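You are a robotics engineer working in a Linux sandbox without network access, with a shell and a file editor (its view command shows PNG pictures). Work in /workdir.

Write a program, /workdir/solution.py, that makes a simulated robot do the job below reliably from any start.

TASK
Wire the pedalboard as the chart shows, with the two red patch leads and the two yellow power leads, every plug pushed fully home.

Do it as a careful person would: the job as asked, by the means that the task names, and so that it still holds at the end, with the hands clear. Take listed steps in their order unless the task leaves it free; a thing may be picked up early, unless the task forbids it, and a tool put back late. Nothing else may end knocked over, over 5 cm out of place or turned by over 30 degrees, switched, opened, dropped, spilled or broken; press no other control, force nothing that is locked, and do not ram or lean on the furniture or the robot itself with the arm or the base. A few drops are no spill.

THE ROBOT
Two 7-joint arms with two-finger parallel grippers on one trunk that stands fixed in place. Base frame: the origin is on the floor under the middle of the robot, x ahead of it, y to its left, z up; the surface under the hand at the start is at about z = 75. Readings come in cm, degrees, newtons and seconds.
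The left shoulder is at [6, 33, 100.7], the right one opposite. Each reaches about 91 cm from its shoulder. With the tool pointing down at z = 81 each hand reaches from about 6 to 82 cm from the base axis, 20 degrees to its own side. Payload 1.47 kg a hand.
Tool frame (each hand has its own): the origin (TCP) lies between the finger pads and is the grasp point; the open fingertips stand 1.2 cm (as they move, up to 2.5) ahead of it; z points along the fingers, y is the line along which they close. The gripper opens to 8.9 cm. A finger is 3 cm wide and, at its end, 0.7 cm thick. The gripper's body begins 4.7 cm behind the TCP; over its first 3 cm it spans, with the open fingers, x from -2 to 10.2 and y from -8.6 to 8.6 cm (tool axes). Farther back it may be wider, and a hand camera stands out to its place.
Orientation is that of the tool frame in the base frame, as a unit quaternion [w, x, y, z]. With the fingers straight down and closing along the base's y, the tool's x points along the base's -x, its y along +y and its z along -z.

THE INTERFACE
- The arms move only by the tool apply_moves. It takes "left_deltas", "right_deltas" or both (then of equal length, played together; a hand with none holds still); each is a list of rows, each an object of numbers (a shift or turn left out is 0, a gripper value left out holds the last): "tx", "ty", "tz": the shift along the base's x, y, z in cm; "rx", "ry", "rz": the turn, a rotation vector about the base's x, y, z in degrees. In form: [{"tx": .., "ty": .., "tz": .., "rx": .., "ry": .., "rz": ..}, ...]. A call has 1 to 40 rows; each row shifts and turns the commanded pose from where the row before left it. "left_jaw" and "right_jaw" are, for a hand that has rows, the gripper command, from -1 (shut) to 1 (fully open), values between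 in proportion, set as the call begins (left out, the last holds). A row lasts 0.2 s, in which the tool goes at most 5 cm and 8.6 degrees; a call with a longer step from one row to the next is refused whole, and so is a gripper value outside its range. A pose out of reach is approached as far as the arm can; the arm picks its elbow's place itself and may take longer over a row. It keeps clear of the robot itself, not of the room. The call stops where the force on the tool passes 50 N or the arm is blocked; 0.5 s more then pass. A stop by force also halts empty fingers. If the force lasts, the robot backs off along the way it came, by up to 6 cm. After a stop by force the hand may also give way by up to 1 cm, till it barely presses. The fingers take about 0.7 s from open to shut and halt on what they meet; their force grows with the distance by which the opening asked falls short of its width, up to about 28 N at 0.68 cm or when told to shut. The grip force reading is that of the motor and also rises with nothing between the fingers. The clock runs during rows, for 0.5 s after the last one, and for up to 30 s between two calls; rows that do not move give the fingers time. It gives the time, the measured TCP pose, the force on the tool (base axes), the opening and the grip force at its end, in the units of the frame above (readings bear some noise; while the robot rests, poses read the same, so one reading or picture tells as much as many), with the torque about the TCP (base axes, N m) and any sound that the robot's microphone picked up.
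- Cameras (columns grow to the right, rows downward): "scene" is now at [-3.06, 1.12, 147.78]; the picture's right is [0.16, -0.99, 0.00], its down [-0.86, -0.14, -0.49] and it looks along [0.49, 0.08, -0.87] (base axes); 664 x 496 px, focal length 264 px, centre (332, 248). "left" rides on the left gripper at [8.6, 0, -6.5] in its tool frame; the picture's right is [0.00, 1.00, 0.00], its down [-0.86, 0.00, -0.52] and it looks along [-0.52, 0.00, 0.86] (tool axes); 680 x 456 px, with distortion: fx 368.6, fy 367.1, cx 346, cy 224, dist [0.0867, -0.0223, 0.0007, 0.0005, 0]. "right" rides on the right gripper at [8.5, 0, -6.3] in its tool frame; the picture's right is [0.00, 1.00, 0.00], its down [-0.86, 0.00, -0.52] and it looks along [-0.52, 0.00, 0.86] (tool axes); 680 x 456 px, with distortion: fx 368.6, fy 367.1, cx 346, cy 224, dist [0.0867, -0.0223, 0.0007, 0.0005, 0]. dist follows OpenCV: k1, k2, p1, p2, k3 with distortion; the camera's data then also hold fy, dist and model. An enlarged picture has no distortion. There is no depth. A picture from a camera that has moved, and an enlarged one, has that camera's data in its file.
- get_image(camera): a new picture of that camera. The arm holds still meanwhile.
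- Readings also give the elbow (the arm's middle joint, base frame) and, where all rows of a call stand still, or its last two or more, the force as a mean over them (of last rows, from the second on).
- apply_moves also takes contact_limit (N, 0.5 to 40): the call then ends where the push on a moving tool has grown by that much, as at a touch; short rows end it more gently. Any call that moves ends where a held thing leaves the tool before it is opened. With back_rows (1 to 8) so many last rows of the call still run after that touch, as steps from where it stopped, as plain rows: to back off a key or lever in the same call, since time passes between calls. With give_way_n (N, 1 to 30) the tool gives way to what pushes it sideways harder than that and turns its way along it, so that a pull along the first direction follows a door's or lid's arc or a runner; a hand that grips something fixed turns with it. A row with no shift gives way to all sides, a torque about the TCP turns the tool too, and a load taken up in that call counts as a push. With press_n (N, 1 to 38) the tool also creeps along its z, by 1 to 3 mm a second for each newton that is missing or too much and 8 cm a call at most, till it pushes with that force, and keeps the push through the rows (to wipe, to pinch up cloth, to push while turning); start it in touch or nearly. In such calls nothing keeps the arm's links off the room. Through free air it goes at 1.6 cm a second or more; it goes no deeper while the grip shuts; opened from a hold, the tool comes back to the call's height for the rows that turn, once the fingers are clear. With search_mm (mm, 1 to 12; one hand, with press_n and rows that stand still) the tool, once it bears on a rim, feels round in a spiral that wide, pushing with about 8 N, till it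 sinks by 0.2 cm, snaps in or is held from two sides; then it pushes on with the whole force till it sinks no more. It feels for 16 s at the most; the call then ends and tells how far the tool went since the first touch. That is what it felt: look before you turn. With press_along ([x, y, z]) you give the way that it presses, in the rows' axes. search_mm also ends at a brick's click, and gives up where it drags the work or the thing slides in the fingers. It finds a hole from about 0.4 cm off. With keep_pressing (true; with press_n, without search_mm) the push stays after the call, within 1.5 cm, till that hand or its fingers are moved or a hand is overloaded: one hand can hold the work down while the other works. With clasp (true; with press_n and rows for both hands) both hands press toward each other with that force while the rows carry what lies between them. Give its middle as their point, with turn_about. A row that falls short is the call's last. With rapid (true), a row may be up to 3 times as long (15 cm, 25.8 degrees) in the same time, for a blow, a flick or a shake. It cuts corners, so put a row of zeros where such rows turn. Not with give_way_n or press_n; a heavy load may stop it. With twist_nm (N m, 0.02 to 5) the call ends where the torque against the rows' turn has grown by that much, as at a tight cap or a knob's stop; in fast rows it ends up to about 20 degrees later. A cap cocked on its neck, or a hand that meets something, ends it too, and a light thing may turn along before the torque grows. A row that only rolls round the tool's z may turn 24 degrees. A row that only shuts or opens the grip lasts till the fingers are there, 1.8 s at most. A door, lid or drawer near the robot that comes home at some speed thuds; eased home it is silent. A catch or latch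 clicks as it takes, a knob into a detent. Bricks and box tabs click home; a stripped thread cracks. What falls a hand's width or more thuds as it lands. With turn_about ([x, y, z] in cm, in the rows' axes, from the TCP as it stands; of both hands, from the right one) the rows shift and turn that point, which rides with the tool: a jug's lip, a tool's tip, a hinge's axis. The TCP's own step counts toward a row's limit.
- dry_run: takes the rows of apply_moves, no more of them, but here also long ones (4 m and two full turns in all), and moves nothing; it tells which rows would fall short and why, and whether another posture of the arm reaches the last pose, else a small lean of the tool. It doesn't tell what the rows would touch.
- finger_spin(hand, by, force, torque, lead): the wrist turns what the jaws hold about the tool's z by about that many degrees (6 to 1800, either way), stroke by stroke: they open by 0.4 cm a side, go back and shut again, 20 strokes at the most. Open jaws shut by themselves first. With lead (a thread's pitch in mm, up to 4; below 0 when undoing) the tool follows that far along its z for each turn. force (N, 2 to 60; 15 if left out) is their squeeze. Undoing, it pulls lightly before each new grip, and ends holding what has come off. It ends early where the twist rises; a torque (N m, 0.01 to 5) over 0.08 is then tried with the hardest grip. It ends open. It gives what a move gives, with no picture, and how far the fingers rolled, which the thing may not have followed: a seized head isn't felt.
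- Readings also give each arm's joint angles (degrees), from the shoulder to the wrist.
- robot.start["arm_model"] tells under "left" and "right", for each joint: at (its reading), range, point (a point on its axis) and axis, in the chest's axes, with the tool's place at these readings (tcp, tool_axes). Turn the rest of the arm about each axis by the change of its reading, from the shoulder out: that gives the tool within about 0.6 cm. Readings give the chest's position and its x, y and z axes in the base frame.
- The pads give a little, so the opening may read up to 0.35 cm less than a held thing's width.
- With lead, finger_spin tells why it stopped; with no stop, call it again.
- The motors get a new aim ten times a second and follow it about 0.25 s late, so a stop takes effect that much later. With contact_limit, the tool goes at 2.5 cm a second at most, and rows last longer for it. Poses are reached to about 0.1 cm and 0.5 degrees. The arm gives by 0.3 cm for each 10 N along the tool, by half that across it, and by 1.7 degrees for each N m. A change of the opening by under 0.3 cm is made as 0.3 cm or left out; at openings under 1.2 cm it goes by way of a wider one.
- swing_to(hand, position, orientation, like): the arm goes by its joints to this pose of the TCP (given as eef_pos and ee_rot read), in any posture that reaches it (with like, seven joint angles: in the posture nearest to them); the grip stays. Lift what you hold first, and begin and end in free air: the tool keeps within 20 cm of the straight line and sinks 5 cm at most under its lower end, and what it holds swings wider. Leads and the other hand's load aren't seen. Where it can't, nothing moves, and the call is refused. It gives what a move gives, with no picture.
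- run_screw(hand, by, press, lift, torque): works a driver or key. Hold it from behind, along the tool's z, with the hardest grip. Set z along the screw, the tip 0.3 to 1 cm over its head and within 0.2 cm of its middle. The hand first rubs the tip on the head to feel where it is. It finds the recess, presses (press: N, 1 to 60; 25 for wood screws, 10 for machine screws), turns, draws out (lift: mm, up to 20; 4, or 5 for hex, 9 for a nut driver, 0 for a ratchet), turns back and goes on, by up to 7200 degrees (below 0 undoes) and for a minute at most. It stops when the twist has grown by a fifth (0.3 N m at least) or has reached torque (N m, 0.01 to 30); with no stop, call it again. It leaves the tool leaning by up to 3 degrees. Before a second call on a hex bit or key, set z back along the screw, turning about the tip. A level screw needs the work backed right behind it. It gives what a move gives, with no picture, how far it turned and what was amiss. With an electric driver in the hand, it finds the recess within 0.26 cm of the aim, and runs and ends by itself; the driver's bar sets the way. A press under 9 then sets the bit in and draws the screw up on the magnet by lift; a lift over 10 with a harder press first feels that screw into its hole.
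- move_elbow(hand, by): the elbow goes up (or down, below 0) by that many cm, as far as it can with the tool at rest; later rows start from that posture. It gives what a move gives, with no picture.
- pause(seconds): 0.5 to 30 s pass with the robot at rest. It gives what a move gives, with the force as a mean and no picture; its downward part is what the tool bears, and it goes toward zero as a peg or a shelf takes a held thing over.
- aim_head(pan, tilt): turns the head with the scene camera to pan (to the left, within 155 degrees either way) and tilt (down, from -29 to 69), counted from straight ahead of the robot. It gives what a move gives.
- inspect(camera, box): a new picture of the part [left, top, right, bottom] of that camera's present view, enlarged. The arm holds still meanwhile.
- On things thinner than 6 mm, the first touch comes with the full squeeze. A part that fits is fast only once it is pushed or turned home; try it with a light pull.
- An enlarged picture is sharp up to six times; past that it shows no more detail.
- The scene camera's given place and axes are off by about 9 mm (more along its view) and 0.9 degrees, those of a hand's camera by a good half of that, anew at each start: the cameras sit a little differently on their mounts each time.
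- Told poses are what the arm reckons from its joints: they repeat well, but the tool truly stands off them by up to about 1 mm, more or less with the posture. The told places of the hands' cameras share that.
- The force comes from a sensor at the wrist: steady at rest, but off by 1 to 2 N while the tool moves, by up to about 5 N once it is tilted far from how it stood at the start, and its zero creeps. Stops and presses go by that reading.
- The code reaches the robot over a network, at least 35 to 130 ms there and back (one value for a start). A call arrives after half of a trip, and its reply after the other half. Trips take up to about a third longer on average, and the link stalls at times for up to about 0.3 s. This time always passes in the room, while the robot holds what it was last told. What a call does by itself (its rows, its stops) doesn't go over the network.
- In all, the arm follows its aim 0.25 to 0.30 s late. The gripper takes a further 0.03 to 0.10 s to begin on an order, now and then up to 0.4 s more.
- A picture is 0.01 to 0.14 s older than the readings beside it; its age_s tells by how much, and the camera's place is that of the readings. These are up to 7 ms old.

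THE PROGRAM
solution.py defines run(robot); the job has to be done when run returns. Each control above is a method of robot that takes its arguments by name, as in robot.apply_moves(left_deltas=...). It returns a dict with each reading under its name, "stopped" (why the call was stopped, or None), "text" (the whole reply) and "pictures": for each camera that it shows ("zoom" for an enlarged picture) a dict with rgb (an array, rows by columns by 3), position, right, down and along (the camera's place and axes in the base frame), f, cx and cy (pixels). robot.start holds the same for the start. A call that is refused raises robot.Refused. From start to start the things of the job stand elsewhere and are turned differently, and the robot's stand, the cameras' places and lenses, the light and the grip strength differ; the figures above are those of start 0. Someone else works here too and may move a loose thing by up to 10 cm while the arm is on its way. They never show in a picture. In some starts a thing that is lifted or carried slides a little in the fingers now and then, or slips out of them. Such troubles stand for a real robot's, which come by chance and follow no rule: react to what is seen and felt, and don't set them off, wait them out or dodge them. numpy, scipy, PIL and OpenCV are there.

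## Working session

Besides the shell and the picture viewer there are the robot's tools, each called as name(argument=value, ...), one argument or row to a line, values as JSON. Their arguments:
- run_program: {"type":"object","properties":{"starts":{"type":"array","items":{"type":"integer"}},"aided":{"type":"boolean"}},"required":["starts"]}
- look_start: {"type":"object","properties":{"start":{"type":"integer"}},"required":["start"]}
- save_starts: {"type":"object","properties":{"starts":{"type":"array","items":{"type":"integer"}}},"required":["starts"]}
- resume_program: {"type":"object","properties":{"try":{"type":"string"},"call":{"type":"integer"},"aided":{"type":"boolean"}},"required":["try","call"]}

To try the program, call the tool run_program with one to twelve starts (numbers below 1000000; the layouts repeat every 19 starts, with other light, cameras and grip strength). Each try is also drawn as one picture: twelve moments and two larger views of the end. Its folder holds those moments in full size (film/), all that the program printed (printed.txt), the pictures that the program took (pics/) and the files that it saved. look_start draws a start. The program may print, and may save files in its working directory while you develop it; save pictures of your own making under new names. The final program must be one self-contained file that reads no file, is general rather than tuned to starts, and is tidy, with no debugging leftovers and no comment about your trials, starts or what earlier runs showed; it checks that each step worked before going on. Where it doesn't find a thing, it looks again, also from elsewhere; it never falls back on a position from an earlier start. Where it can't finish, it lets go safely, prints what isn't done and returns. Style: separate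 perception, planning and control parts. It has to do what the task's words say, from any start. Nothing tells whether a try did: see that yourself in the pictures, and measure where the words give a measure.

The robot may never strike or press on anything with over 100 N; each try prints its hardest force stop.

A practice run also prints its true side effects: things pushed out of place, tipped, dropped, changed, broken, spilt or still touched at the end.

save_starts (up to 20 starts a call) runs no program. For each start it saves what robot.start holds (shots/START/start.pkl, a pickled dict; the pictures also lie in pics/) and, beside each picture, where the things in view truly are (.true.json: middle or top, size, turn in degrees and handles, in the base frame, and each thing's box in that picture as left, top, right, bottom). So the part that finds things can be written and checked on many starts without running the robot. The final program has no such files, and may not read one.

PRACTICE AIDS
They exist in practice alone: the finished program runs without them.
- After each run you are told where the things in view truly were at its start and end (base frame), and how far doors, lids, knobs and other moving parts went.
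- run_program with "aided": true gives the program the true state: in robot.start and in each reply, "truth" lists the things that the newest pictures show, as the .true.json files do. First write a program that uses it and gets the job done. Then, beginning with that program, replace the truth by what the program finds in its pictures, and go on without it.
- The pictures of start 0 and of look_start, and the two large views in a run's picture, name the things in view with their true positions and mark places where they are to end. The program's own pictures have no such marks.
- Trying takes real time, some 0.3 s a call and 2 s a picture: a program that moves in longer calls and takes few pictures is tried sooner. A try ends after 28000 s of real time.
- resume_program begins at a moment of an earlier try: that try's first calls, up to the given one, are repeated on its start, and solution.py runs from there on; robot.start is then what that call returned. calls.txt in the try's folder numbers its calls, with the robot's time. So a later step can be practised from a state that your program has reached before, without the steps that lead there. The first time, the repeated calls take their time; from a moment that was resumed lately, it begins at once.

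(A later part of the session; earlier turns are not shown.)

```bash
cd /workdir && cat src/f_control.py
```

```text
# ======================================================================================
# Control: the arms, the cameras and the steps of the job
# ======================================================================================

class Trouble(Exception):
    """A step didn't go as planned; the job goes on from a fresh look at the table."""


class Arms:
    """Moves the two hands and keeps their last readings."""

    def __init__(self, robot):
        self.robot = robot
        self.reading = robot.start
        self.rest = {}

    def pose(self, hand):
        w, x, y, z = self.reading[f"{hand}_ee_rot"]
        turn = Rotation.from_quat([x, y, z, w]) * Rotation.from_euler("x", 180, degrees=True)
        yaw, lean, tilt = turn.as_euler("ZXY", degrees=True)
        return Pose(np.array(self.reading[f"{hand}_eef_pos"], float),
                    EASY_YAW[hand] + wrap(yaw - EASY_YAW[hand]), -tilt, lean)

    def force(self, hand):
        return np.array(self.reading[f"{hand}_contact_force"], float)

    def width(self, hand):
        return self.reading[f"{hand}_gripper_width"]

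    def rows(self, hand, poses, shift, turn):
        """Rows from where the hand is through the poses, each within `shift` and `turn`."""
        def numbers(pose):
            return np.r_[pose.position, pose.yaw, pose.tilt, pose.lean]

        rows, last = [], self.pose(hand)
        for goal in poses:
            start, change = numbers(last), numbers(goal) - numbers(last)
            count = int(max(np.linalg.norm(change[:3]) / shift, abs(change[3:]).sum() / turn)) + 1
            for k in range(1, count + 1):
                values = start + change * k / count
                pose = Pose(values[:3], *values[3:])
                spin = Rotation.from_matrix(pose.axes @ last.axes.T).as_rotvec(degrees=True)
                rows.append(self.row(pose.position - last.position, spin))
                last = pose
        return rows

    @staticmethod
    def row(shift=(0, 0, 0), spin=(0, 0, 0)):
        return dict(zip(("tx", "ty", "tz", "rx", "ry", "rz"), map(float, np.r_[shift, spin])))

    def play(self, hand, rows, width=None, **options):
        """Run rows; a stop on the way is trouble."""
        if width is not None:
            options[f"{hand}_jaw"] = float(np.clip(2 * width / 8.9 - 1, -1, 1))
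        for first in range(0, len(rows), 40):
            options[f"{hand}_deltas"] = rows[first:first + 40]
            self.reading = self.robot.apply_moves(**options)
            if self.reading["stopped"]:
                raise Trouble(f"{hand} hand: {self.reading['stopped']}")

    def move(self, hand, *poses, speed=20.0, **options):
        self.play(hand, self.rows(hand, poses, speed / 5, 8.0) + [self.row()], **options)

    def settle(self, hand, pose, **options):
        """Go to a pose and work off what the arm falls short of it."""
        for _ in range(4):
            self.move(hand, pose, speed=10.0, **options)
            now = self.pose(hand)
            miss = np.linalg.norm(now.position - pose.position)
            if miss < 0.07 and abs(now.yaw - pose.yaw) < 0.7:
                return
        if miss > 0.3:
            raise Trouble(f"{hand} hand doesn't reach its place")

    def carry(self, hand, *poses):
        """Move slowly, stopping at a tug, and check that the fingers still hold what they held."""
        width = self.width(hand)
        self.move(hand, *poses, speed=10.0, contact_limit=8)
        if self.width(hand) < 0.7 * width:
            raise Trouble(f"the {hand} hand has lost its hold")

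    def search(self, hand, direction):
        """Feel round for a hole with the tip of what the hand holds."""
        self.reading = self.robot.apply_moves(
            **{f"{hand}_deltas": [self.row()] * 2}, press_n=9, search_mm=8,
            press_along=[float(c) for c in direction])

    def set_fingers(self, hand, width):
        self.play(hand, [self.row()] * 3, width=width)

    def reaches(self, hand, poses):
        rows = self.rows(hand, poses, 20.0, 60.0)
        try:
            return "every row is in reach" in self.robot.dry_run(**{f"{hand}_deltas": rows})["text"]
        except self.robot.Refused:
            return False

    def park(self, hand):
        """Take an empty hand up and out of the head's view, the arm always in the same posture."""
        now = self.pose(hand)
        if np.linalg.norm(now.position - PARKED[hand].position) > 1:
            self.move(hand, now.at_height(max(now.position[2], TABLE_Z + 18)), PARKED[hand])
        rest = self.rest.setdefault(hand, self.reading)
        if np.linalg.norm(np.subtract(self.reading[f"{hand}_elbow"], rest[f"{hand}_elbow"])) > 10:
            self.reading = self.robot.swing_to(
                hand=hand, position=list(rest[f"{hand}_eef_pos"]),
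                orientation=list(rest[f"{hand}_ee_rot"]), like=list(rest[f"{hand}_joint angles"]))


class Eyes:
    """Takes the pictures and keeps what they have shown of the board and the cameras' mounts."""

    def __init__(self, arms):
        self.arms, self.robot = arms, arms.robot
        self.mounts = {camera: np.zeros(6) for camera in HANDS + ("scene",)}
        self.head = self.board = None

    def look(self, camera):
        picture = self.robot.get_image(camera=camera)["pictures"][camera]
        view = View(picture, self.mounts[camera])
        if camera == "scene":
            self.head = view
        return view

    def zoom(self, camera, box):
        return View(self.robot.inspect(camera=camera, box=box)["pictures"]["zoom"],
                    self.mounts[camera])

    def zoom_on(self, u_range, v_range, h_range):
        corners = self.board.at(*np.meshgrid(u_range, v_range, h_range))
        return self.zoom("scene", self.head.box(corners))

    def seek_board(self):
        """Find the board roughly, turning the head where it isn't in view."""
        for aim in (None, None, (0, 55), (25, 55), (-25, 55), (0, 42), (0, 66)):
            if aim:
                self.arms.reading = self.robot.aim_head(pan=aim[0], tilt=aim[1])
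            self.board = find_board(self.look("scene"))
            if self.board:
                return
        raise Trouble("the pedalboard isn't in view")

    def front_pictures(self):
        return [self.zoom_on((-7, 9), v_range, (4, 8)).picture for v_range in ((-28, 4), (-4, 28))]

    def read_chart(self):
        for u_range, v_range in (((-36, -20), (-30, 30)), ((-46, -12), (-42, 42))):
            links = read_chart(self.zoom_on(u_range, v_range, (2, 27)).rgb)
            if links:
                return links
        raise Trouble("the chart can't be read")

    def calibrate(self):
        """Measure the board with both hands' cameras, and all three mounts against it."""
        no_mount, hand_play = np.zeros(6), (0.6, 0.6, 1.0, 0.6, 0.6, 0.6)
        before = self.front_pictures()
        board = fit_sockets(before, self.board, no_mount, (3, 3, 0, 3), (0, 0, 1.5, 0, 0, 1),
                            (7, 0.6)).board
        pictures, fits = {}, {}
        for hand in HANDS:
            pictures[hand] = []
            for number in range(6):
                self.arms.move(hand, calibration_pose(board, hand, number))
                pictures[hand].append(self.look(hand).picture)
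                if number == 0:
                    board = fit_sockets(pictures[hand], board, no_mount, (3, 3, 0, 3), no_mount,
                                        (7,)).board
            self.arms.park(hand)
            fits[hand] = fit_sockets(pictures[hand], board, no_mount, (3, 3, 0.5, 3), hand_play,
                                     (4, 0.5))
        left, right = fits["left"].board, fits["right"].board
        if min(fit.support for fit in fits.values()) < 18 or left.moved_from(right) > 0.7:
            raise Trouble("the hands' cameras don't agree on the sockets")
        board = Board(*np.mean([[b.x, b.y, b.table, b.yaw] for b in (left, right)], axis=0))
        scene = fit_sockets(before + self.front_pictures(), board, no_mount, np.zeros(4),
                            (0.6, 0.6, 1.2, 0.9, 0.9, 0.9), (7, 0.5))
        if scene.support < 16:
            raise Trouble("the board has moved while it was measured")
        for hand in HANDS:
            self.mounts[hand] = fit_sockets(pictures[hand], board, fits[hand].mount,
                                            (0.02, 0.02, 0.02, 0.05), hand_play, (0.6,)).mount
        self.board, self.mounts["scene"] = board, scene.mount
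        self.look("scene")

    def track_board(self, views, slacks=(0.6,)):
        """Bring the board's pose up to date; False where too few sockets show near their places."""
        fit = fit_sockets([view.picture for view in views], self.board, self.mounts["scene"],
                          (0.3, 0.3, 0, 0.5), np.zeros(6), slacks)
        if fit.support >= 2 and fit.board.moved_from(self.board) > 0.06:
            self.board = fit.board
        return fit.support >= 2

    def relocate_board(self, pictures):
        """Bring the board's pose up to date, however far it has gone, and give `pictures()`."""
        views = pictures()
        if not self.track_board(views):
            table = self.board.table
            self.seek_board()
            self.board = replace(self.board, table=table)
            views = pictures()
            if not self.track_board(views, (1.0, 0.6)) and not self.track_board(views, (4, 0.6)):
                raise Trouble("the sockets aren't in view")
        return views

    def survey(self, known):
        views = self.relocate_board(
            lambda: [self.zoom_on((-1, 30), (v - 15, v + 15), (0, 6)) for v in (0, 24, -24)])
        return survey_table(views, self.board, known)

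    def lens(self, hand):
        """The geometry of a hand's camera where it stands now."""
        pose = self.arms.pose(hand)
        right, down, along = CAMERA_AXES @ pose.axes.T
        return View(dict(self.robot.start["pictures"][hand], right=right, down=down, along=along,
                         position=pose.position + pose.axes @ CAMERA), self.mounts[hand])

    def held_plug(self, hand, expected, socket):
        """How a plug lies in the fingers before its socket, as the other hand's camera sees it."""
        pose, board = self.arms.pose(hand), self.board
        plug, hole = pose.place(expected), board.socket(socket)
        around = [plug.tip + plug.axis, plug.at(-2.4), plug.neck + UP, plug.neck - UP,
                  hole + UP + board.inward, hole - UP - board.inward]
        view = self.zoom(OTHER[hand], self.lens(OTHER[hand]).box(np.array(around)))
        pixel = find_sockets(view, board, 0.5).get(socket)
        if pixel is None:
            if not self.track_board([View(p, self.mounts["scene"]) for p in self.front_pictures()]):
                raise Trouble("the board isn't where it was seen")
            pixel = view.project(hole)
        seen, strength = held_plug(view, pixel - view.project(hole), pose, expected)
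        return seen if strength > 0.25 else expected


class Job:
    """Surveys the table, picks the next step and carries it out, till the wiring is done."""

    def __init__(self, robot):
        self.arms = Arms(robot)
        self.eyes = Eyes(self.arms)
        self.troubles = (Trouble, robot.Refused)
        self.links = None
        self.known = []          # the leads as last seen or handled
        self.taken = []          # the steps so far
        self.snapped = set()     # the sockets whose plugs were heard to snap home

    def prepare(self):
        self.park()
        self.eyes.seek_board()
        links = self.eyes.read_chart()
        self.eyes.calibrate()
        self.links = links

    def park(self):
        for hand in sorted(HANDS, key=lambda hand: -self.arms.pose(hand).position[2]):
            with suppress(*self.troubles):
                self.arms.park(hand)

    def come_down(self, hand, pose):
        """Lower open fingers to a pose; a touch just above it is the table."""
        arms = self.arms
        arms.move(hand, pose.shifted(7.0 * UP))
        arms.settle(hand, pose.shifted(2.0 * UP), contact_limit=8)
        try:
            arms.move(hand, pose.shifted(0.5 * UP), pose, speed=2.0, contact_limit=6)
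        except Trouble:
            if arms.pose(hand).position[2] > pose.position[2] + 0.15:
                raise
            arms.move(hand, arms.pose(hand).shifted(0.08 * UP))

    def take(self, step):
        """Shut the fingers on a step's plug or cable; give the plug's pose in the tool's frame."""
        arms, board, plug = self.arms, self.eyes.board, step.plug
        hand, pose = step.grasp.hand, step.grasp.pose
        arms.move(hand, hover_pose(board, pose), width=step.grasp.opening)
        if plug and not plug.socket:
            seen = close_look(self.eyes.look(hand), board, plug)
            if not seen and not any(old.plug and same_plug(old.plug, plug) for old in self.taken):
                raise Trouble("the plug isn't where it was seen")
            plug = seen or plug
            turn = wrap(2 * (yaw_of(plug.axis) - pose.yaw)) / 2
            pose = Pose(np.r_[grip_point(plug)[:2], pose.position[2]], pose.yaw + turn)
        self.come_down(hand, pose)
        held = plug and plug_in_hand(plug, arms.pose(hand))
        arms.set_fingers(hand, 0.0)
        radius = step.lead.kind.radius if plug else step.lead.kind.cable_radius
        if abs(arms.width(hand) - 2 * radius) > (0.15 if plug else 0.25):
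            raise Trouble(f"the fingers shut to {arms.width(hand)} cm")
        return held

    def depth(self, hand, held, socket):
        """How far the tip of the held plug is inside a socket."""
        board = self.eyes.board
        return (self.arms.pose(hand).place(held).tip - board.socket(socket)) @ board.inward

    def push_home(self, hand, held, socket):
        """Feed a plug in, giving way to side loads; False where it doesn't get in."""
        arms, kind, inward = self.arms, held.kind, self.eyes.board.inward
        deepest = min(kind.shaft + 0.5, abs(held.tip[0]) - FINGER_HALF_WIDTH - 0.05)
        arms.play(hand, [arms.row()] * 2)
        zero, searched = arms.force(hand), False
        for _ in range(50):
            load, depth = arms.force(hand) - zero, self.depth(hand, held, socket)
            push = -load @ inward
            if "snap" in arms.reading["text"]:
                self.snapped.add(socket)
            if socket in self.snapped or push > 24 or depth > deepest:
                break
            if push > 7 and depth < 0.3:
                if searched:
                    break
                searched = True
                arms.search(hand, inward)
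                continue
            feed = 0.15 if push > 12 or (push > 3 and depth < 0.4) else 0.3
            arms.play(hand, [arms.row(feed * inward + 0.04 * (load + push * inward))])
        arms.play(hand, [arms.row(0.04 * (arms.force(hand) - zero))])
        return socket in self.snapped or (depth > 0.6 * kind.shaft and push < 24)

    def unplug(self, hand, held, socket):
        """Draw a plug out of its socket, giving up where the board follows it."""
        arms, inward = self.arms, self.eyes.board.inward
        zero = arms.force(hand)
        self.snapped.discard(socket)
        for _ in range(30):
            load, depth = arms.force(hand) - zero, self.depth(hand, held, socket)
            pull = load @ inward
            if depth < -0.5:
                break
            if pull > 28 or (pull > 9 and depth < held.kind.shaft - 1.2):
                arms.play(hand, [arms.row(0.06 * load)])
                raise Trouble(f"the plug doesn't come out of {socket}")
            arms.play(hand, [arms.row(-0.3 * inward + 0.04 * (load - pull * inward))])
        self.known = [lead for lead in self.known if socket not in lead.sockets]
        arms.carry(hand, arms.pose(hand).shifted(-(STAND_OFF + depth) * inward))

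    def plug_in(self, hand, held, socket):
        """From before a socket: see how the plug lies in the fingers, aim it and push it home."""
        arms, eyes = self.arms, self.eyes
        with suppress(Trouble):
            arms.move(OTHER[hand], watching_pose(eyes.board, OTHER[hand], socket))
        for _ in range(3):
            held = eyes.held_plug(hand, held, socket)
            if abs(held.axis[2]) > 0.4 or abs(held.tip[0]) < FINGER_HALF_WIDTH + 0.7 * held.kind.shaft:
                raise Trouble("the plug has slid too far in the fingers")
            before, near = (aimed_pose(eyes.board, socket, held, arms.pose(hand).yaw, distance)
                            for distance in (STAND_OFF, 0.6))
            arms.settle(hand, near, contact_limit=6)
            if self.push_home(hand, held, socket):
                return
            arms.move(hand, before, speed=4.0)
        raise Trouble(f"the plug doesn't go into {socket}")

    def put_back(self, step):
        """Lay a plug that is still held where it was taken, or before its socket."""
        arms, board, hand = self.arms, self.eyes.board, step.grasp.hand
        now, place = arms.pose(hand), step.grasp.pose
        if step.plug.socket:
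            place = grasp_pose(board.at(16.0, SOCKETS[step.plug.socket][0]), place.yaw, board.table)
        if arms.width(hand) > step.plug.kind.radius:
            back = now.shifted(-board.inward * max(0.0, 8.0 - board.local(now.position)[0]))
            height = max(now.position[2], board.table + HOVER_HEIGHT)
            with suppress(Trouble):
                arms.carry(hand, back, back.at_height(height), hover_pose(board, place),
                           place.shifted(0.3 * UP))

    def let_go(self, hand):
        """Open the fingers and draw them up gently, out of the cables."""
        arms = self.arms
        for opening, rise in ((max(arms.width(hand), 1.0) + 1.0, 3.5), (4.5, 6.0)):
            with suppress(*self.troubles):
                arms.set_fingers(hand, opening)
                arms.move(hand, arms.pose(hand).shifted(rise * UP), contact_limit=8)

    def carry_out(self, step):
        hand, socket = step.grasp.hand, step.socket
        held = self.take(step)
        if not socket:
            self.arms.carry(hand, *step.way)
            return
        if not step.way:
            self.snapped.discard(socket)
            self.push_home(hand, held, socket)
            return
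        if step.plug.socket:
            self.unplug(hand, held, step.plug.socket)
        try:
            self.arms.carry(hand, *step.way)
            self.plug_in(hand, held, socket)
        except self.troubles:
            self.put_back(step)
            raise
        others = [plug for plug in step.lead.plugs if plug.socket and plug is not step.plug]
        self.known = [lead for lead in self.known if lead is not step.lead]
        self.known.append(Lead(held.kind, others + [plug_in_socket(self.eyes.board, socket)], None))

    def unseated(self, survey):
        """The sockets whose plugs stand out, or neither snapped nor show that they are home."""
        return [name for name, by in survey.proud.items()
                if (by is not None and by > 0.35)
                or (name not in self.snapped and (by is None or by > 0.15))]

    def advance(self):
        """Look at the table and take one step; give what was then still to be done."""
        survey = self.eyes.survey(self.known)
        self.known = survey.leads
        unseated = self.unseated(survey)
        undone = [f"no lead joins {a} and {b}" for a, b in open_links(survey, self.links)]
        undone += [f"the plug in {name} isn't fully home" for name in unseated]
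        if not undone:
            return undone
        for step in next_steps(survey, self.links, unseated, self.taken)[:40]:
            hand, pose = step.grasp.hand, step.grasp.pose
            if self.arms.reaches(hand, [hover_pose(survey.board, pose), pose] + step.way):
                with suppress(*self.troubles):
                    self.carry_out(step)
                self.taken.append(step)
                self.let_go(hand)
                break
        return undone

    def work(self):
        undone = ["the board and its chart weren't made out"]
        for _ in range(26):
            with suppress(*self.troubles):
                if not self.links:
                    self.prepare()
                undone = self.advance()
            self.park()
            if not undone:
                break
        return undone


def run(robot):
    for item in Job(robot).work():
        print("Not done:", item)
```

```bash
cd /workdir && cat src/d_leads.py
```

```text
# ======================================================================================
# Perception: plugs and cables
# ======================================================================================

def ramp(value, none, full):
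    return np.clip((value - none) / (full - none), 0, 1)


class TableMap:
    """The table as seen from above in some views, laid out on a grid in the board's frame.

    Its layers tell for each cell how surely it shows red cable, yellow cable, anything else that
    stands out from the top (`solid`), and whether the bare top lies there or round about (`top`).
    """

    def __init__(self, views, board, u_range, v_range, step):
        self.board, self.step = board, step
        self.corner = np.array([u_range[0], v_range[0]])
        u, v = np.arange(*u_range, step), np.arange(*v_range, step)
        self.points = board.at(u[:, None], v[None, :], 0.45)
        self.layers = {name: np.zeros(self.points.shape[:2], np.float32)
                       for name in ("red", "yellow", "solid", "top", "seen")}
        best = np.full(self.points.shape[:2], 2.0)
        for view in views:
            margin = view.margin(self.points)
            better = margin > best
            if better.sum() > 100:
                best[better] = margin[better]
                for name, layer in self._classify(view.sample(self.points), margin > 0).items():
                    self.layers[name][better] = layer[better]

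    def _classify(self, rgb, seen):
        small = cv2.resize(rgb, None, fx=self.step / 0.3, fy=self.step / 0.3,
                           interpolation=cv2.INTER_AREA)
        ground = cv2.resize(cv2.medianBlur(small.astype(np.uint8), 23), rgb.shape[1::-1])
        clear = int(np.clip((4.0 - self.corner[0]) / self.step, 0, len(ground) - 1))
        ground = ground.astype(np.float32)[np.maximum(np.arange(len(ground)), clear)]
        usual = np.median(rgb[seen], axis=0)
        floor = 0.12 * max(usual.mean(), 50)
        r, g, b = np.moveaxis(np.log(cv2.GaussianBlur(rgb, (0, 0), 0.6) + floor)
                              - np.log(ground + floor), -1, 0)
        red = ramp(r - g, 0.3, 0.6) * ramp(r, -0.6, -0.3) * ramp(g - b, 0.6, 0.3)
        yellow = ramp(g - b, 0.3, 0.6) * ramp(g, -0.45, -0.15) * ramp(r - g, 0.35, 0.15)
        contrast = np.maximum(abs(r + g + b) / 3 / 0.42, (b - r) / 0.26)
        solid = ramp(contrast, 0.5, 1.0) * (1 - np.maximum(red, yellow))
        top = ground.mean(-1) > 0.45 * usual.mean()
        return {"red": red, "yellow": yellow, "solid": solid, "top": top, "seen": seen}

    @cached_property
    def inland(self):
        """For each cell, how far it lies from the table's front edge."""
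        off = (self.layers["top"] < 0.5) & (self.board.local(self.points)[..., 0] > 12)
        off[-1] = True
        return ndimage.distance_transform_edt(~off) * self.step

    def cells(self, points):
        return (self.board.local(points)[..., :2] - self.corner) / self.step

    def look_up(self, layer, points):
        """The values of a layer, given as an array or by name, at points; 0 off the map."""
        layer = self.layers[layer] if isinstance(layer, str) else layer
        return ndimage.map_coordinates(layer, np.moveaxis(self.cells(points), -1, 0), order=0)


def patch(along, across):
    """Sample places on both sides of a plug's axis, as (along, across) from its neck."""
    return np.array([(a, sign * c) for a in along for c in across for sign in (1, -1)])


def plug_match(table, kind, necks, yaws):
    """How well the map shows a plug (0 to 1) for each pair of a neck and a yaw."""
    forward, sideways = heading(yaws)[:, None], heading(yaws + 90)[:, None]

    def share(layer, places):
        points = necks[:, None] + places[:, :1] * forward + places[:, 1:] * sideways
        return table.look_up(layer, points).mean(1)

    front, tip = kind.barrel, kind.barrel + kind.shaft
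    barrel, shaft = np.linspace(0.3, front - 0.25, 7), np.linspace(front + 0.2, tip - 0.15, 5)
    boot = share(kind.colour, patch((-1.1, -0.8, -0.5, -0.2), (0.1,))) ** 0.5
    boot *= share(kind.colour, patch((-0.45, -0.3, -0.15), (0.72 * kind.boot_radius,)))
    body = share("solid", patch(barrel, (0.2 * kind.radius, 0.65 * kind.radius)))
    pin = share("solid", patch(shaft, (0.05, 0.18)))
    spill = share(kind.colour, patch((0.12, 0.3), (0.1, 0.3)))
    flanks = share("solid", np.r_[patch(barrel, (kind.radius + 0.25,)), patch(shaft, (0.6,)),
                                  patch((tip + 0.4, tip + 0.8), (0.0, 0.3))])
    return boot * body ** 0.7 * (0.6 + 0.4 * pin) * (1 - 0.7 * spill) * (1 - 0.7 * flanks)


def find_plugs(table, kind, eye):
    """The plugs that lie on the map with their scores, best first; `eye` is the camera's place."""
    stride = max(1, round(0.16 / table.step))
    coloured = table.layers[kind.colour] > 0.5
    reach = round(0.3 / table.step)
    ends = (ndimage.binary_dilation(coloured, iterations=stride)
            & (ndimage.uniform_filter(table.layers["solid"], 2 * reach + 1) > 0.2))
    necks = table.points[::stride, ::stride][ends[::stride, ::stride]]
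    turns = np.arange(0.0, 360.0, 10.0)
    necks, yaws = np.repeat(necks, len(turns), axis=0), np.tile(turns, len(necks))
    scores = plug_match(table, kind, necks, yaws)
    fine = np.array(list(itertools.product(*[np.linspace(-1, 1, 9)] * 3)))
    found = []
    while len(found) < 8 and len(scores) and scores.max() > 0.2:
        best = scores.argmax()
        near_necks = necks[best] + fine * [0.24, 0.24, 0]
        near_yaws = yaws[best] + fine[:, 2] * 10
        match = plug_match(table, kind, near_necks, near_yaws)
        weight = np.maximum(match - 0.93 * match.max(), 1e-9)
        neck, yaw = weight @ near_necks / weight.sum(), weight @ near_yaws / weight.sum()
        ray = eye - neck
        neck = neck + ray * (table.board.table + kind.radius - neck[2]) / ray[2]
        found.append((match.max(), Plug(kind, neck, heading(yaw))))
        scores[(gap(necks, necks[best]) < 0.7)
               | ((gap(necks, necks[best]) < 1.6) & (abs(wrap(yaws - yaw)) < 100)
                  & (abs((necks - necks[best]) @ heading(yaw + 90)) < 0.7))] = 0
    return sorted(found, key=lambda entry: -entry[0])


def follow_cable(table, support, start, yaw, length):
    """Beam search along a cable; for each half centimetre, the places, yaws, costs and parents."""
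    turns = np.array([-30.0, -19, -11, -5, 0, 5, 11, 19, 30])
    places, yaws, totals = np.tile(start, (3, 1)), yaw + np.array([-12.0, 0, 12]), np.zeros(3)
    steps = [(places, yaws, totals, None)]
    for _ in range(int(2 * length)):
        parents = np.repeat(np.arange(len(yaws)), len(turns))
        turn = np.tile(turns, len(yaws))
        yaws = yaws[parents] + turn
        places = places[parents] + 0.5 * heading(yaws)
        totals = totals[parents] + 1 - table.look_up(support, places) + (turn / 30) ** 2
        order = np.argsort(totals)
        cell = np.round(np.c_[places[order, :2] / 0.2, yaws[order] % 360 / 10]) @ [1e6, 1e2, 1]
        keep = order[np.sort(np.unique(cell, return_index=True)[1])[:700]]
        places, yaws, totals = places[keep], yaws[keep], totals[keep]
        steps.append((places, yaws, totals, parents[keep]))
    return steps


def traced_path(steps, step, index):
    path = []
    for places, _, _, parents in steps[step::-1]:
        path.append(places[index])
        index = None if parents is None else parents[index]
    return np.array(path[::-1])


def same_plug(a, b):
    if a.socket or b.socket:
        return a.socket == b.socket
    return a.kind is b.kind and gap(a.neck, b.neck) < 1.0 and a.axis @ b.axis > 0.9


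def raised_cable(path, plugs, view, board):
    """A path on the map as a cable in space: it comes down from each socket to the table."""
    along = np.arange(len(path)) / 2
    height = np.full(len(path), 0.2)
    for plug, run in zip(plugs, (along, along[::-1])):
        if plug.socket:
            droop = np.cos(np.pi / 2 * np.minimum(run / 16, 1)) ** 2
            height = np.maximum(height, SOCKET_HEIGHT * droop)
    return view.onto(path, board.table + height[:, None])


def join_plugs(table, view, plugs, known):
    """Sort plugs of one kind into leads by following their cables; `known` are earlier leads."""
    if not plugs:
        return []
    kind = plugs[0].kind
    own = ndimage.gaussian_filter(table.layers[kind.colour], 0.12 / table.step)
    cover = np.maximum.reduce([table.layers[name] for name in ("red", "yellow", "solid")])
    cover = ndimage.maximum_filter(cover * (table.layers[kind.colour] < 0.2), 3)
    support = np.maximum(np.minimum(own / 0.65, 1), 0.55 * cover)
    level = table.points[0, 0, 2]
    starts = [view.onto(plug.tail, level) for plug in plugs]
    yaws = [yaw_of(start - view.onto(plug.neck, level)) for start, plug in zip(starts, plugs)]
    beams = [follow_cable(table, support, start, yaw, 1.2 * kind.cable)
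             for start, yaw in zip(starts, yaws)]
    owners = [next((lead for lead in known if any(same_plug(plug, old) for old in lead.plugs)), None)
              for plug in plugs]

    def route(i, j):
        options = []
        for step, (places, headings, totals, _) in enumerate(beams[i]):
            total = totals + 3 * gap(places, starts[j]) + abs(wrap(headings - yaws[j] + 180)) / 45
            misfit = max(0.0, abs(step / 2 / kind.cable - 0.97) - 0.12)
            options.append((total.min() + 20 * misfit, step, total.argmin()))
        total, step, index = min(options)
        return total, traced_path(beams[i], step, index)

    def open_route(i):
        step = min(range(int(2 * kind.cable)), key=lambda k: beams[i][k][2][0] - 0.45 * k)
        return traced_path(beams[i], step, 0)

    gains, paths = {}, {}
    for i, j in itertools.combinations(range(len(plugs)), 2):
        (there, path), (back, way_back) = route(i, j), route(j, i)
        paths[i, j] = path if there <= back else way_back[::-1]
        gains[i, j] = 0.7 * kind.cable - min(there, back)
        if owners[i] and owners[i] is owners[j]:
            gains[i, j] += 100 if len(owners[i].sockets) == 2 else 8
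        elif any(owner and len(owner.plugs) == 2 for owner in (owners[i], owners[j])):
            gains[i, j] -= 4 if owners[i] and owners[j] else 1
    choices = [()] + [(pair,) for pair in paths] + [
        (a, b) for a, b in itertools.combinations(paths, 2) if not set(a) & set(b)]
    pairs = max(choices, key=lambda choice: sum(gains[pair] for pair in choice))
    groups = [([plugs[i], plugs[j]], paths[i, j]) for i, j in pairs]
    groups += [([plug], open_route(i)) for i, plug in enumerate(plugs)
               if not any(i in pair for pair in pairs)]
    return [Lead(kind, ends, raised_cable(path, ends, view, table.board)) for ends, path in groups]


def plug_in_socket(board, name, proud=0.0):
    """The plug that sits in a socket and stands out by `proud` more than when fully home."""
    kind = SOCKETS[name][1]
    return Plug(kind, board.socket(name) - (kind.barrel + proud) * board.inward, board.inward, name)


def standing_proud(table, view, name):
    """How far the plug in a socket is short of home, by its boot; None where none shows."""
    kind, level = SOCKETS[name][1], table.points[0, 0, 2]
    step = 0.04
    offsets = np.arange(-1.6, kind.shaft + 1.0, step)
    crest = plug_in_socket(table.board, name).at(-offsets) + UP * kind.boot_radius
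    across = heading(table.board.yaw + 90) * np.array([-0.1, 0, 0.1])[:, None, None]
    colour = table.look_up(kind.colour, view.onto(crest + across, level)).mean(0)
    window = int(0.8 / step)
    rise = np.convolve(colour, np.r_[np.ones(window), -np.ones(window)], "same") / window
    rise[:window] = rise[-window:] = 0
    return offsets[rise.argmax()] - step / 2 if rise.max() > 0.6 else None


@dataclass
class Survey:
    """All that one round of pictures shows; `proud` has an entry for each socket with a plug."""
    board: Board
    view: View
    table: TableMap
    leads: list
    proud: dict


def survey_table(views, board, known):
    """Find every plug, loose or in a socket, and the cables between them."""
    table = TableMap(views, board, (-4.0, 33.0), (-42.0, 42.0), 0.08)
    view = views[0]
    empty = {name for each in views for name in find_sockets(each, board, 0.4)}
    filled = {name for lead in known for name in lead.sockets}
    proud = {name: standing_proud(table, view, name) for name in SOCKETS if name not in empty}
    proud = {name: by for name, by in proud.items() if by is not None or name in filled}
    leads, taken = [], []
    for kind in KINDS:
        plugs = [plug_in_socket(board, name, proud[name] or 0.0)
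                 for name in proud if SOCKETS[name][1] is kind]
        taken += [view.onto(plug.at(np.linspace(-2, 3, 11)), board.table) for plug in plugs]
        for score, plug in find_plugs(table, kind, view.position):
            middle = plug.at(kind.barrel / 2)
            if (len(plugs) < 4 and score > 0.5 and board.local(plug.neck)[0] > 1.0
                    and all(gap(points, middle).min() > 0.7 for points in taken)):
                plugs.append(plug)
                taken.append(plug.at(np.linspace(0, kind.barrel + kind.shaft, 13)))
        leads += join_plugs(table, view, plugs, known)
    return Survey(board, view, table, leads, proud)


def close_look(view, board, plug):
    """The plug as a hand's camera shows it near the place expected, or None."""
    u, v, _ = board.local(plug.at(1.5))
    table = TableMap([view], board, (u - 8, u + 8), (v - 8, v + 8), 0.05)
    near = [seen for score, seen in find_plugs(table, plug.kind, view.position)
            if score > 0.4 and gap(seen.neck, plug.neck) < 1.2 and seen.axis @ plug.axis > 0.93]
    return near[0] if near else None


def plug_outline(kind, necks, axes, eye, nudge=0.0):
    """Points along the edges that a held plug shows from the side, moved along them by `nudge`."""
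    necks, axes = necks[:, None], axes[:, None]
    ball = kind.barrel + kind.shaft - kind.shaft_radius
    side = unit(np.cross(axes, necks - eye))
    forward = unit(np.cross(necks + ball * axes - eye, side))

    def flanks(start, end, radii, count):
        share = np.linspace(0, 1, count)[:, None] + nudge
        middle = necks + (start + share * (end - start)) * axes
        radius = radii[0] + share * (radii[1] - radii[0])
        return [middle + radius * side, middle - radius * side]

    def arc(along, radius, middle, spread, count):
        angle = np.radians(np.linspace(-spread, spread, count))[:, None] + nudge
        return [necks + along * axes + radius * (np.cos(angle) * middle + np.sin(angle) * side)]

    waist = (kind.boot_radius + kind.boot_end) / 2
    return np.concatenate(
        flanks(kind.barrel + 0.3, ball, [kind.shaft_radius] * 2, 10)
        + arc(ball, kind.shaft_radius, forward, 75, 13)
        + flanks(-kind.boot / 2, -kind.boot, (waist, kind.boot_end), 4)
        + arc(-kind.boot, kind.boot_end, np.cross(axes, side), 60, 5)
        + flanks(-kind.boot - 0.1, -kind.boot - 0.6, [kind.cable_radius] * 2, 4), axis=1)


def held_plug(view, offset, pose, expected):
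    """Fit the plug in a hand's fingers to a picture from the side, and give the fit's strength.

    Both plugs are in the tool's frame, where the pads leave it free to slide and to pitch.
    `offset` is how far, in pixels, things show from where they are reckoned to be.
    """
    kind, scale = expected.kind, view.focal[0] / np.linalg.norm(pose.position - view.position)
    smooth = cv2.GaussianBlur(np.sqrt(view.rgb.astype(np.float32) + 4), (0, 0), 0.03 * scale)
    gx, gy = (cv2.Sobel(smooth, -1, *order) * scale / 400 for order in ((1, 0), (0, 1)))
    norm = (gx * gx + gy * gy).sum(-1) ** 0.85 + 0.02
    even, odd = (gx * gx - gy * gy).sum(-1) / norm, (2 * gx * gy).sum(-1) / norm
    lever = kind.barrel - GRIP_SETBACK

    def plugs(changes):
        axes = Rotation.from_euler("y", changes[:, 2:], degrees=True).apply(expected.axis)
        return expected.at(lever) + changes[:, [0, 0, 1]] * [1, 0, 1] - lever * axes, axes

    def strength(changes):
        necks, axes = plugs(changes)
        necks, axes = pose.position + necks @ pose.axes.T, axes @ pose.axes.T
        here, on = (view.project(plug_outline(kind, necks, axes, view.position, nudge)) + offset
                    for nudge in (0.0, 0.02))
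        angle = 2 * np.arctan2(on[..., 0] - here[..., 0], here[..., 1] - on[..., 1])
        at = [here[..., 1], here[..., 0]]
        return (ndimage.map_coordinates(even, at, order=1) * np.cos(angle)
                + ndimage.map_coordinates(odd, at, order=1) * np.sin(angle)).mean(1)

    play = np.array([0.6, 0.45, 9.0])
    random = np.random.default_rng(0)
    changes = random.normal(size=(9000, 3)) * play * random.uniform(0.2, 1.3, (9000, 1))
    for shrink in 0.2 * 0.6 ** np.arange(6):
        merit = strength(changes) - 0.03 * np.log1p(((changes / (0.5 * play)) ** 2).sum(1))
        best = changes[np.argsort(-merit)[:80]]
        changes = np.r_[best, best.repeat(12, axis=0) + random.normal(size=(960, 3)) * play * shrink]
    necks, axes = plugs(best[:1])
    return Plug(kind, necks[0], axes[0]), strength(best[:1])[0]
```

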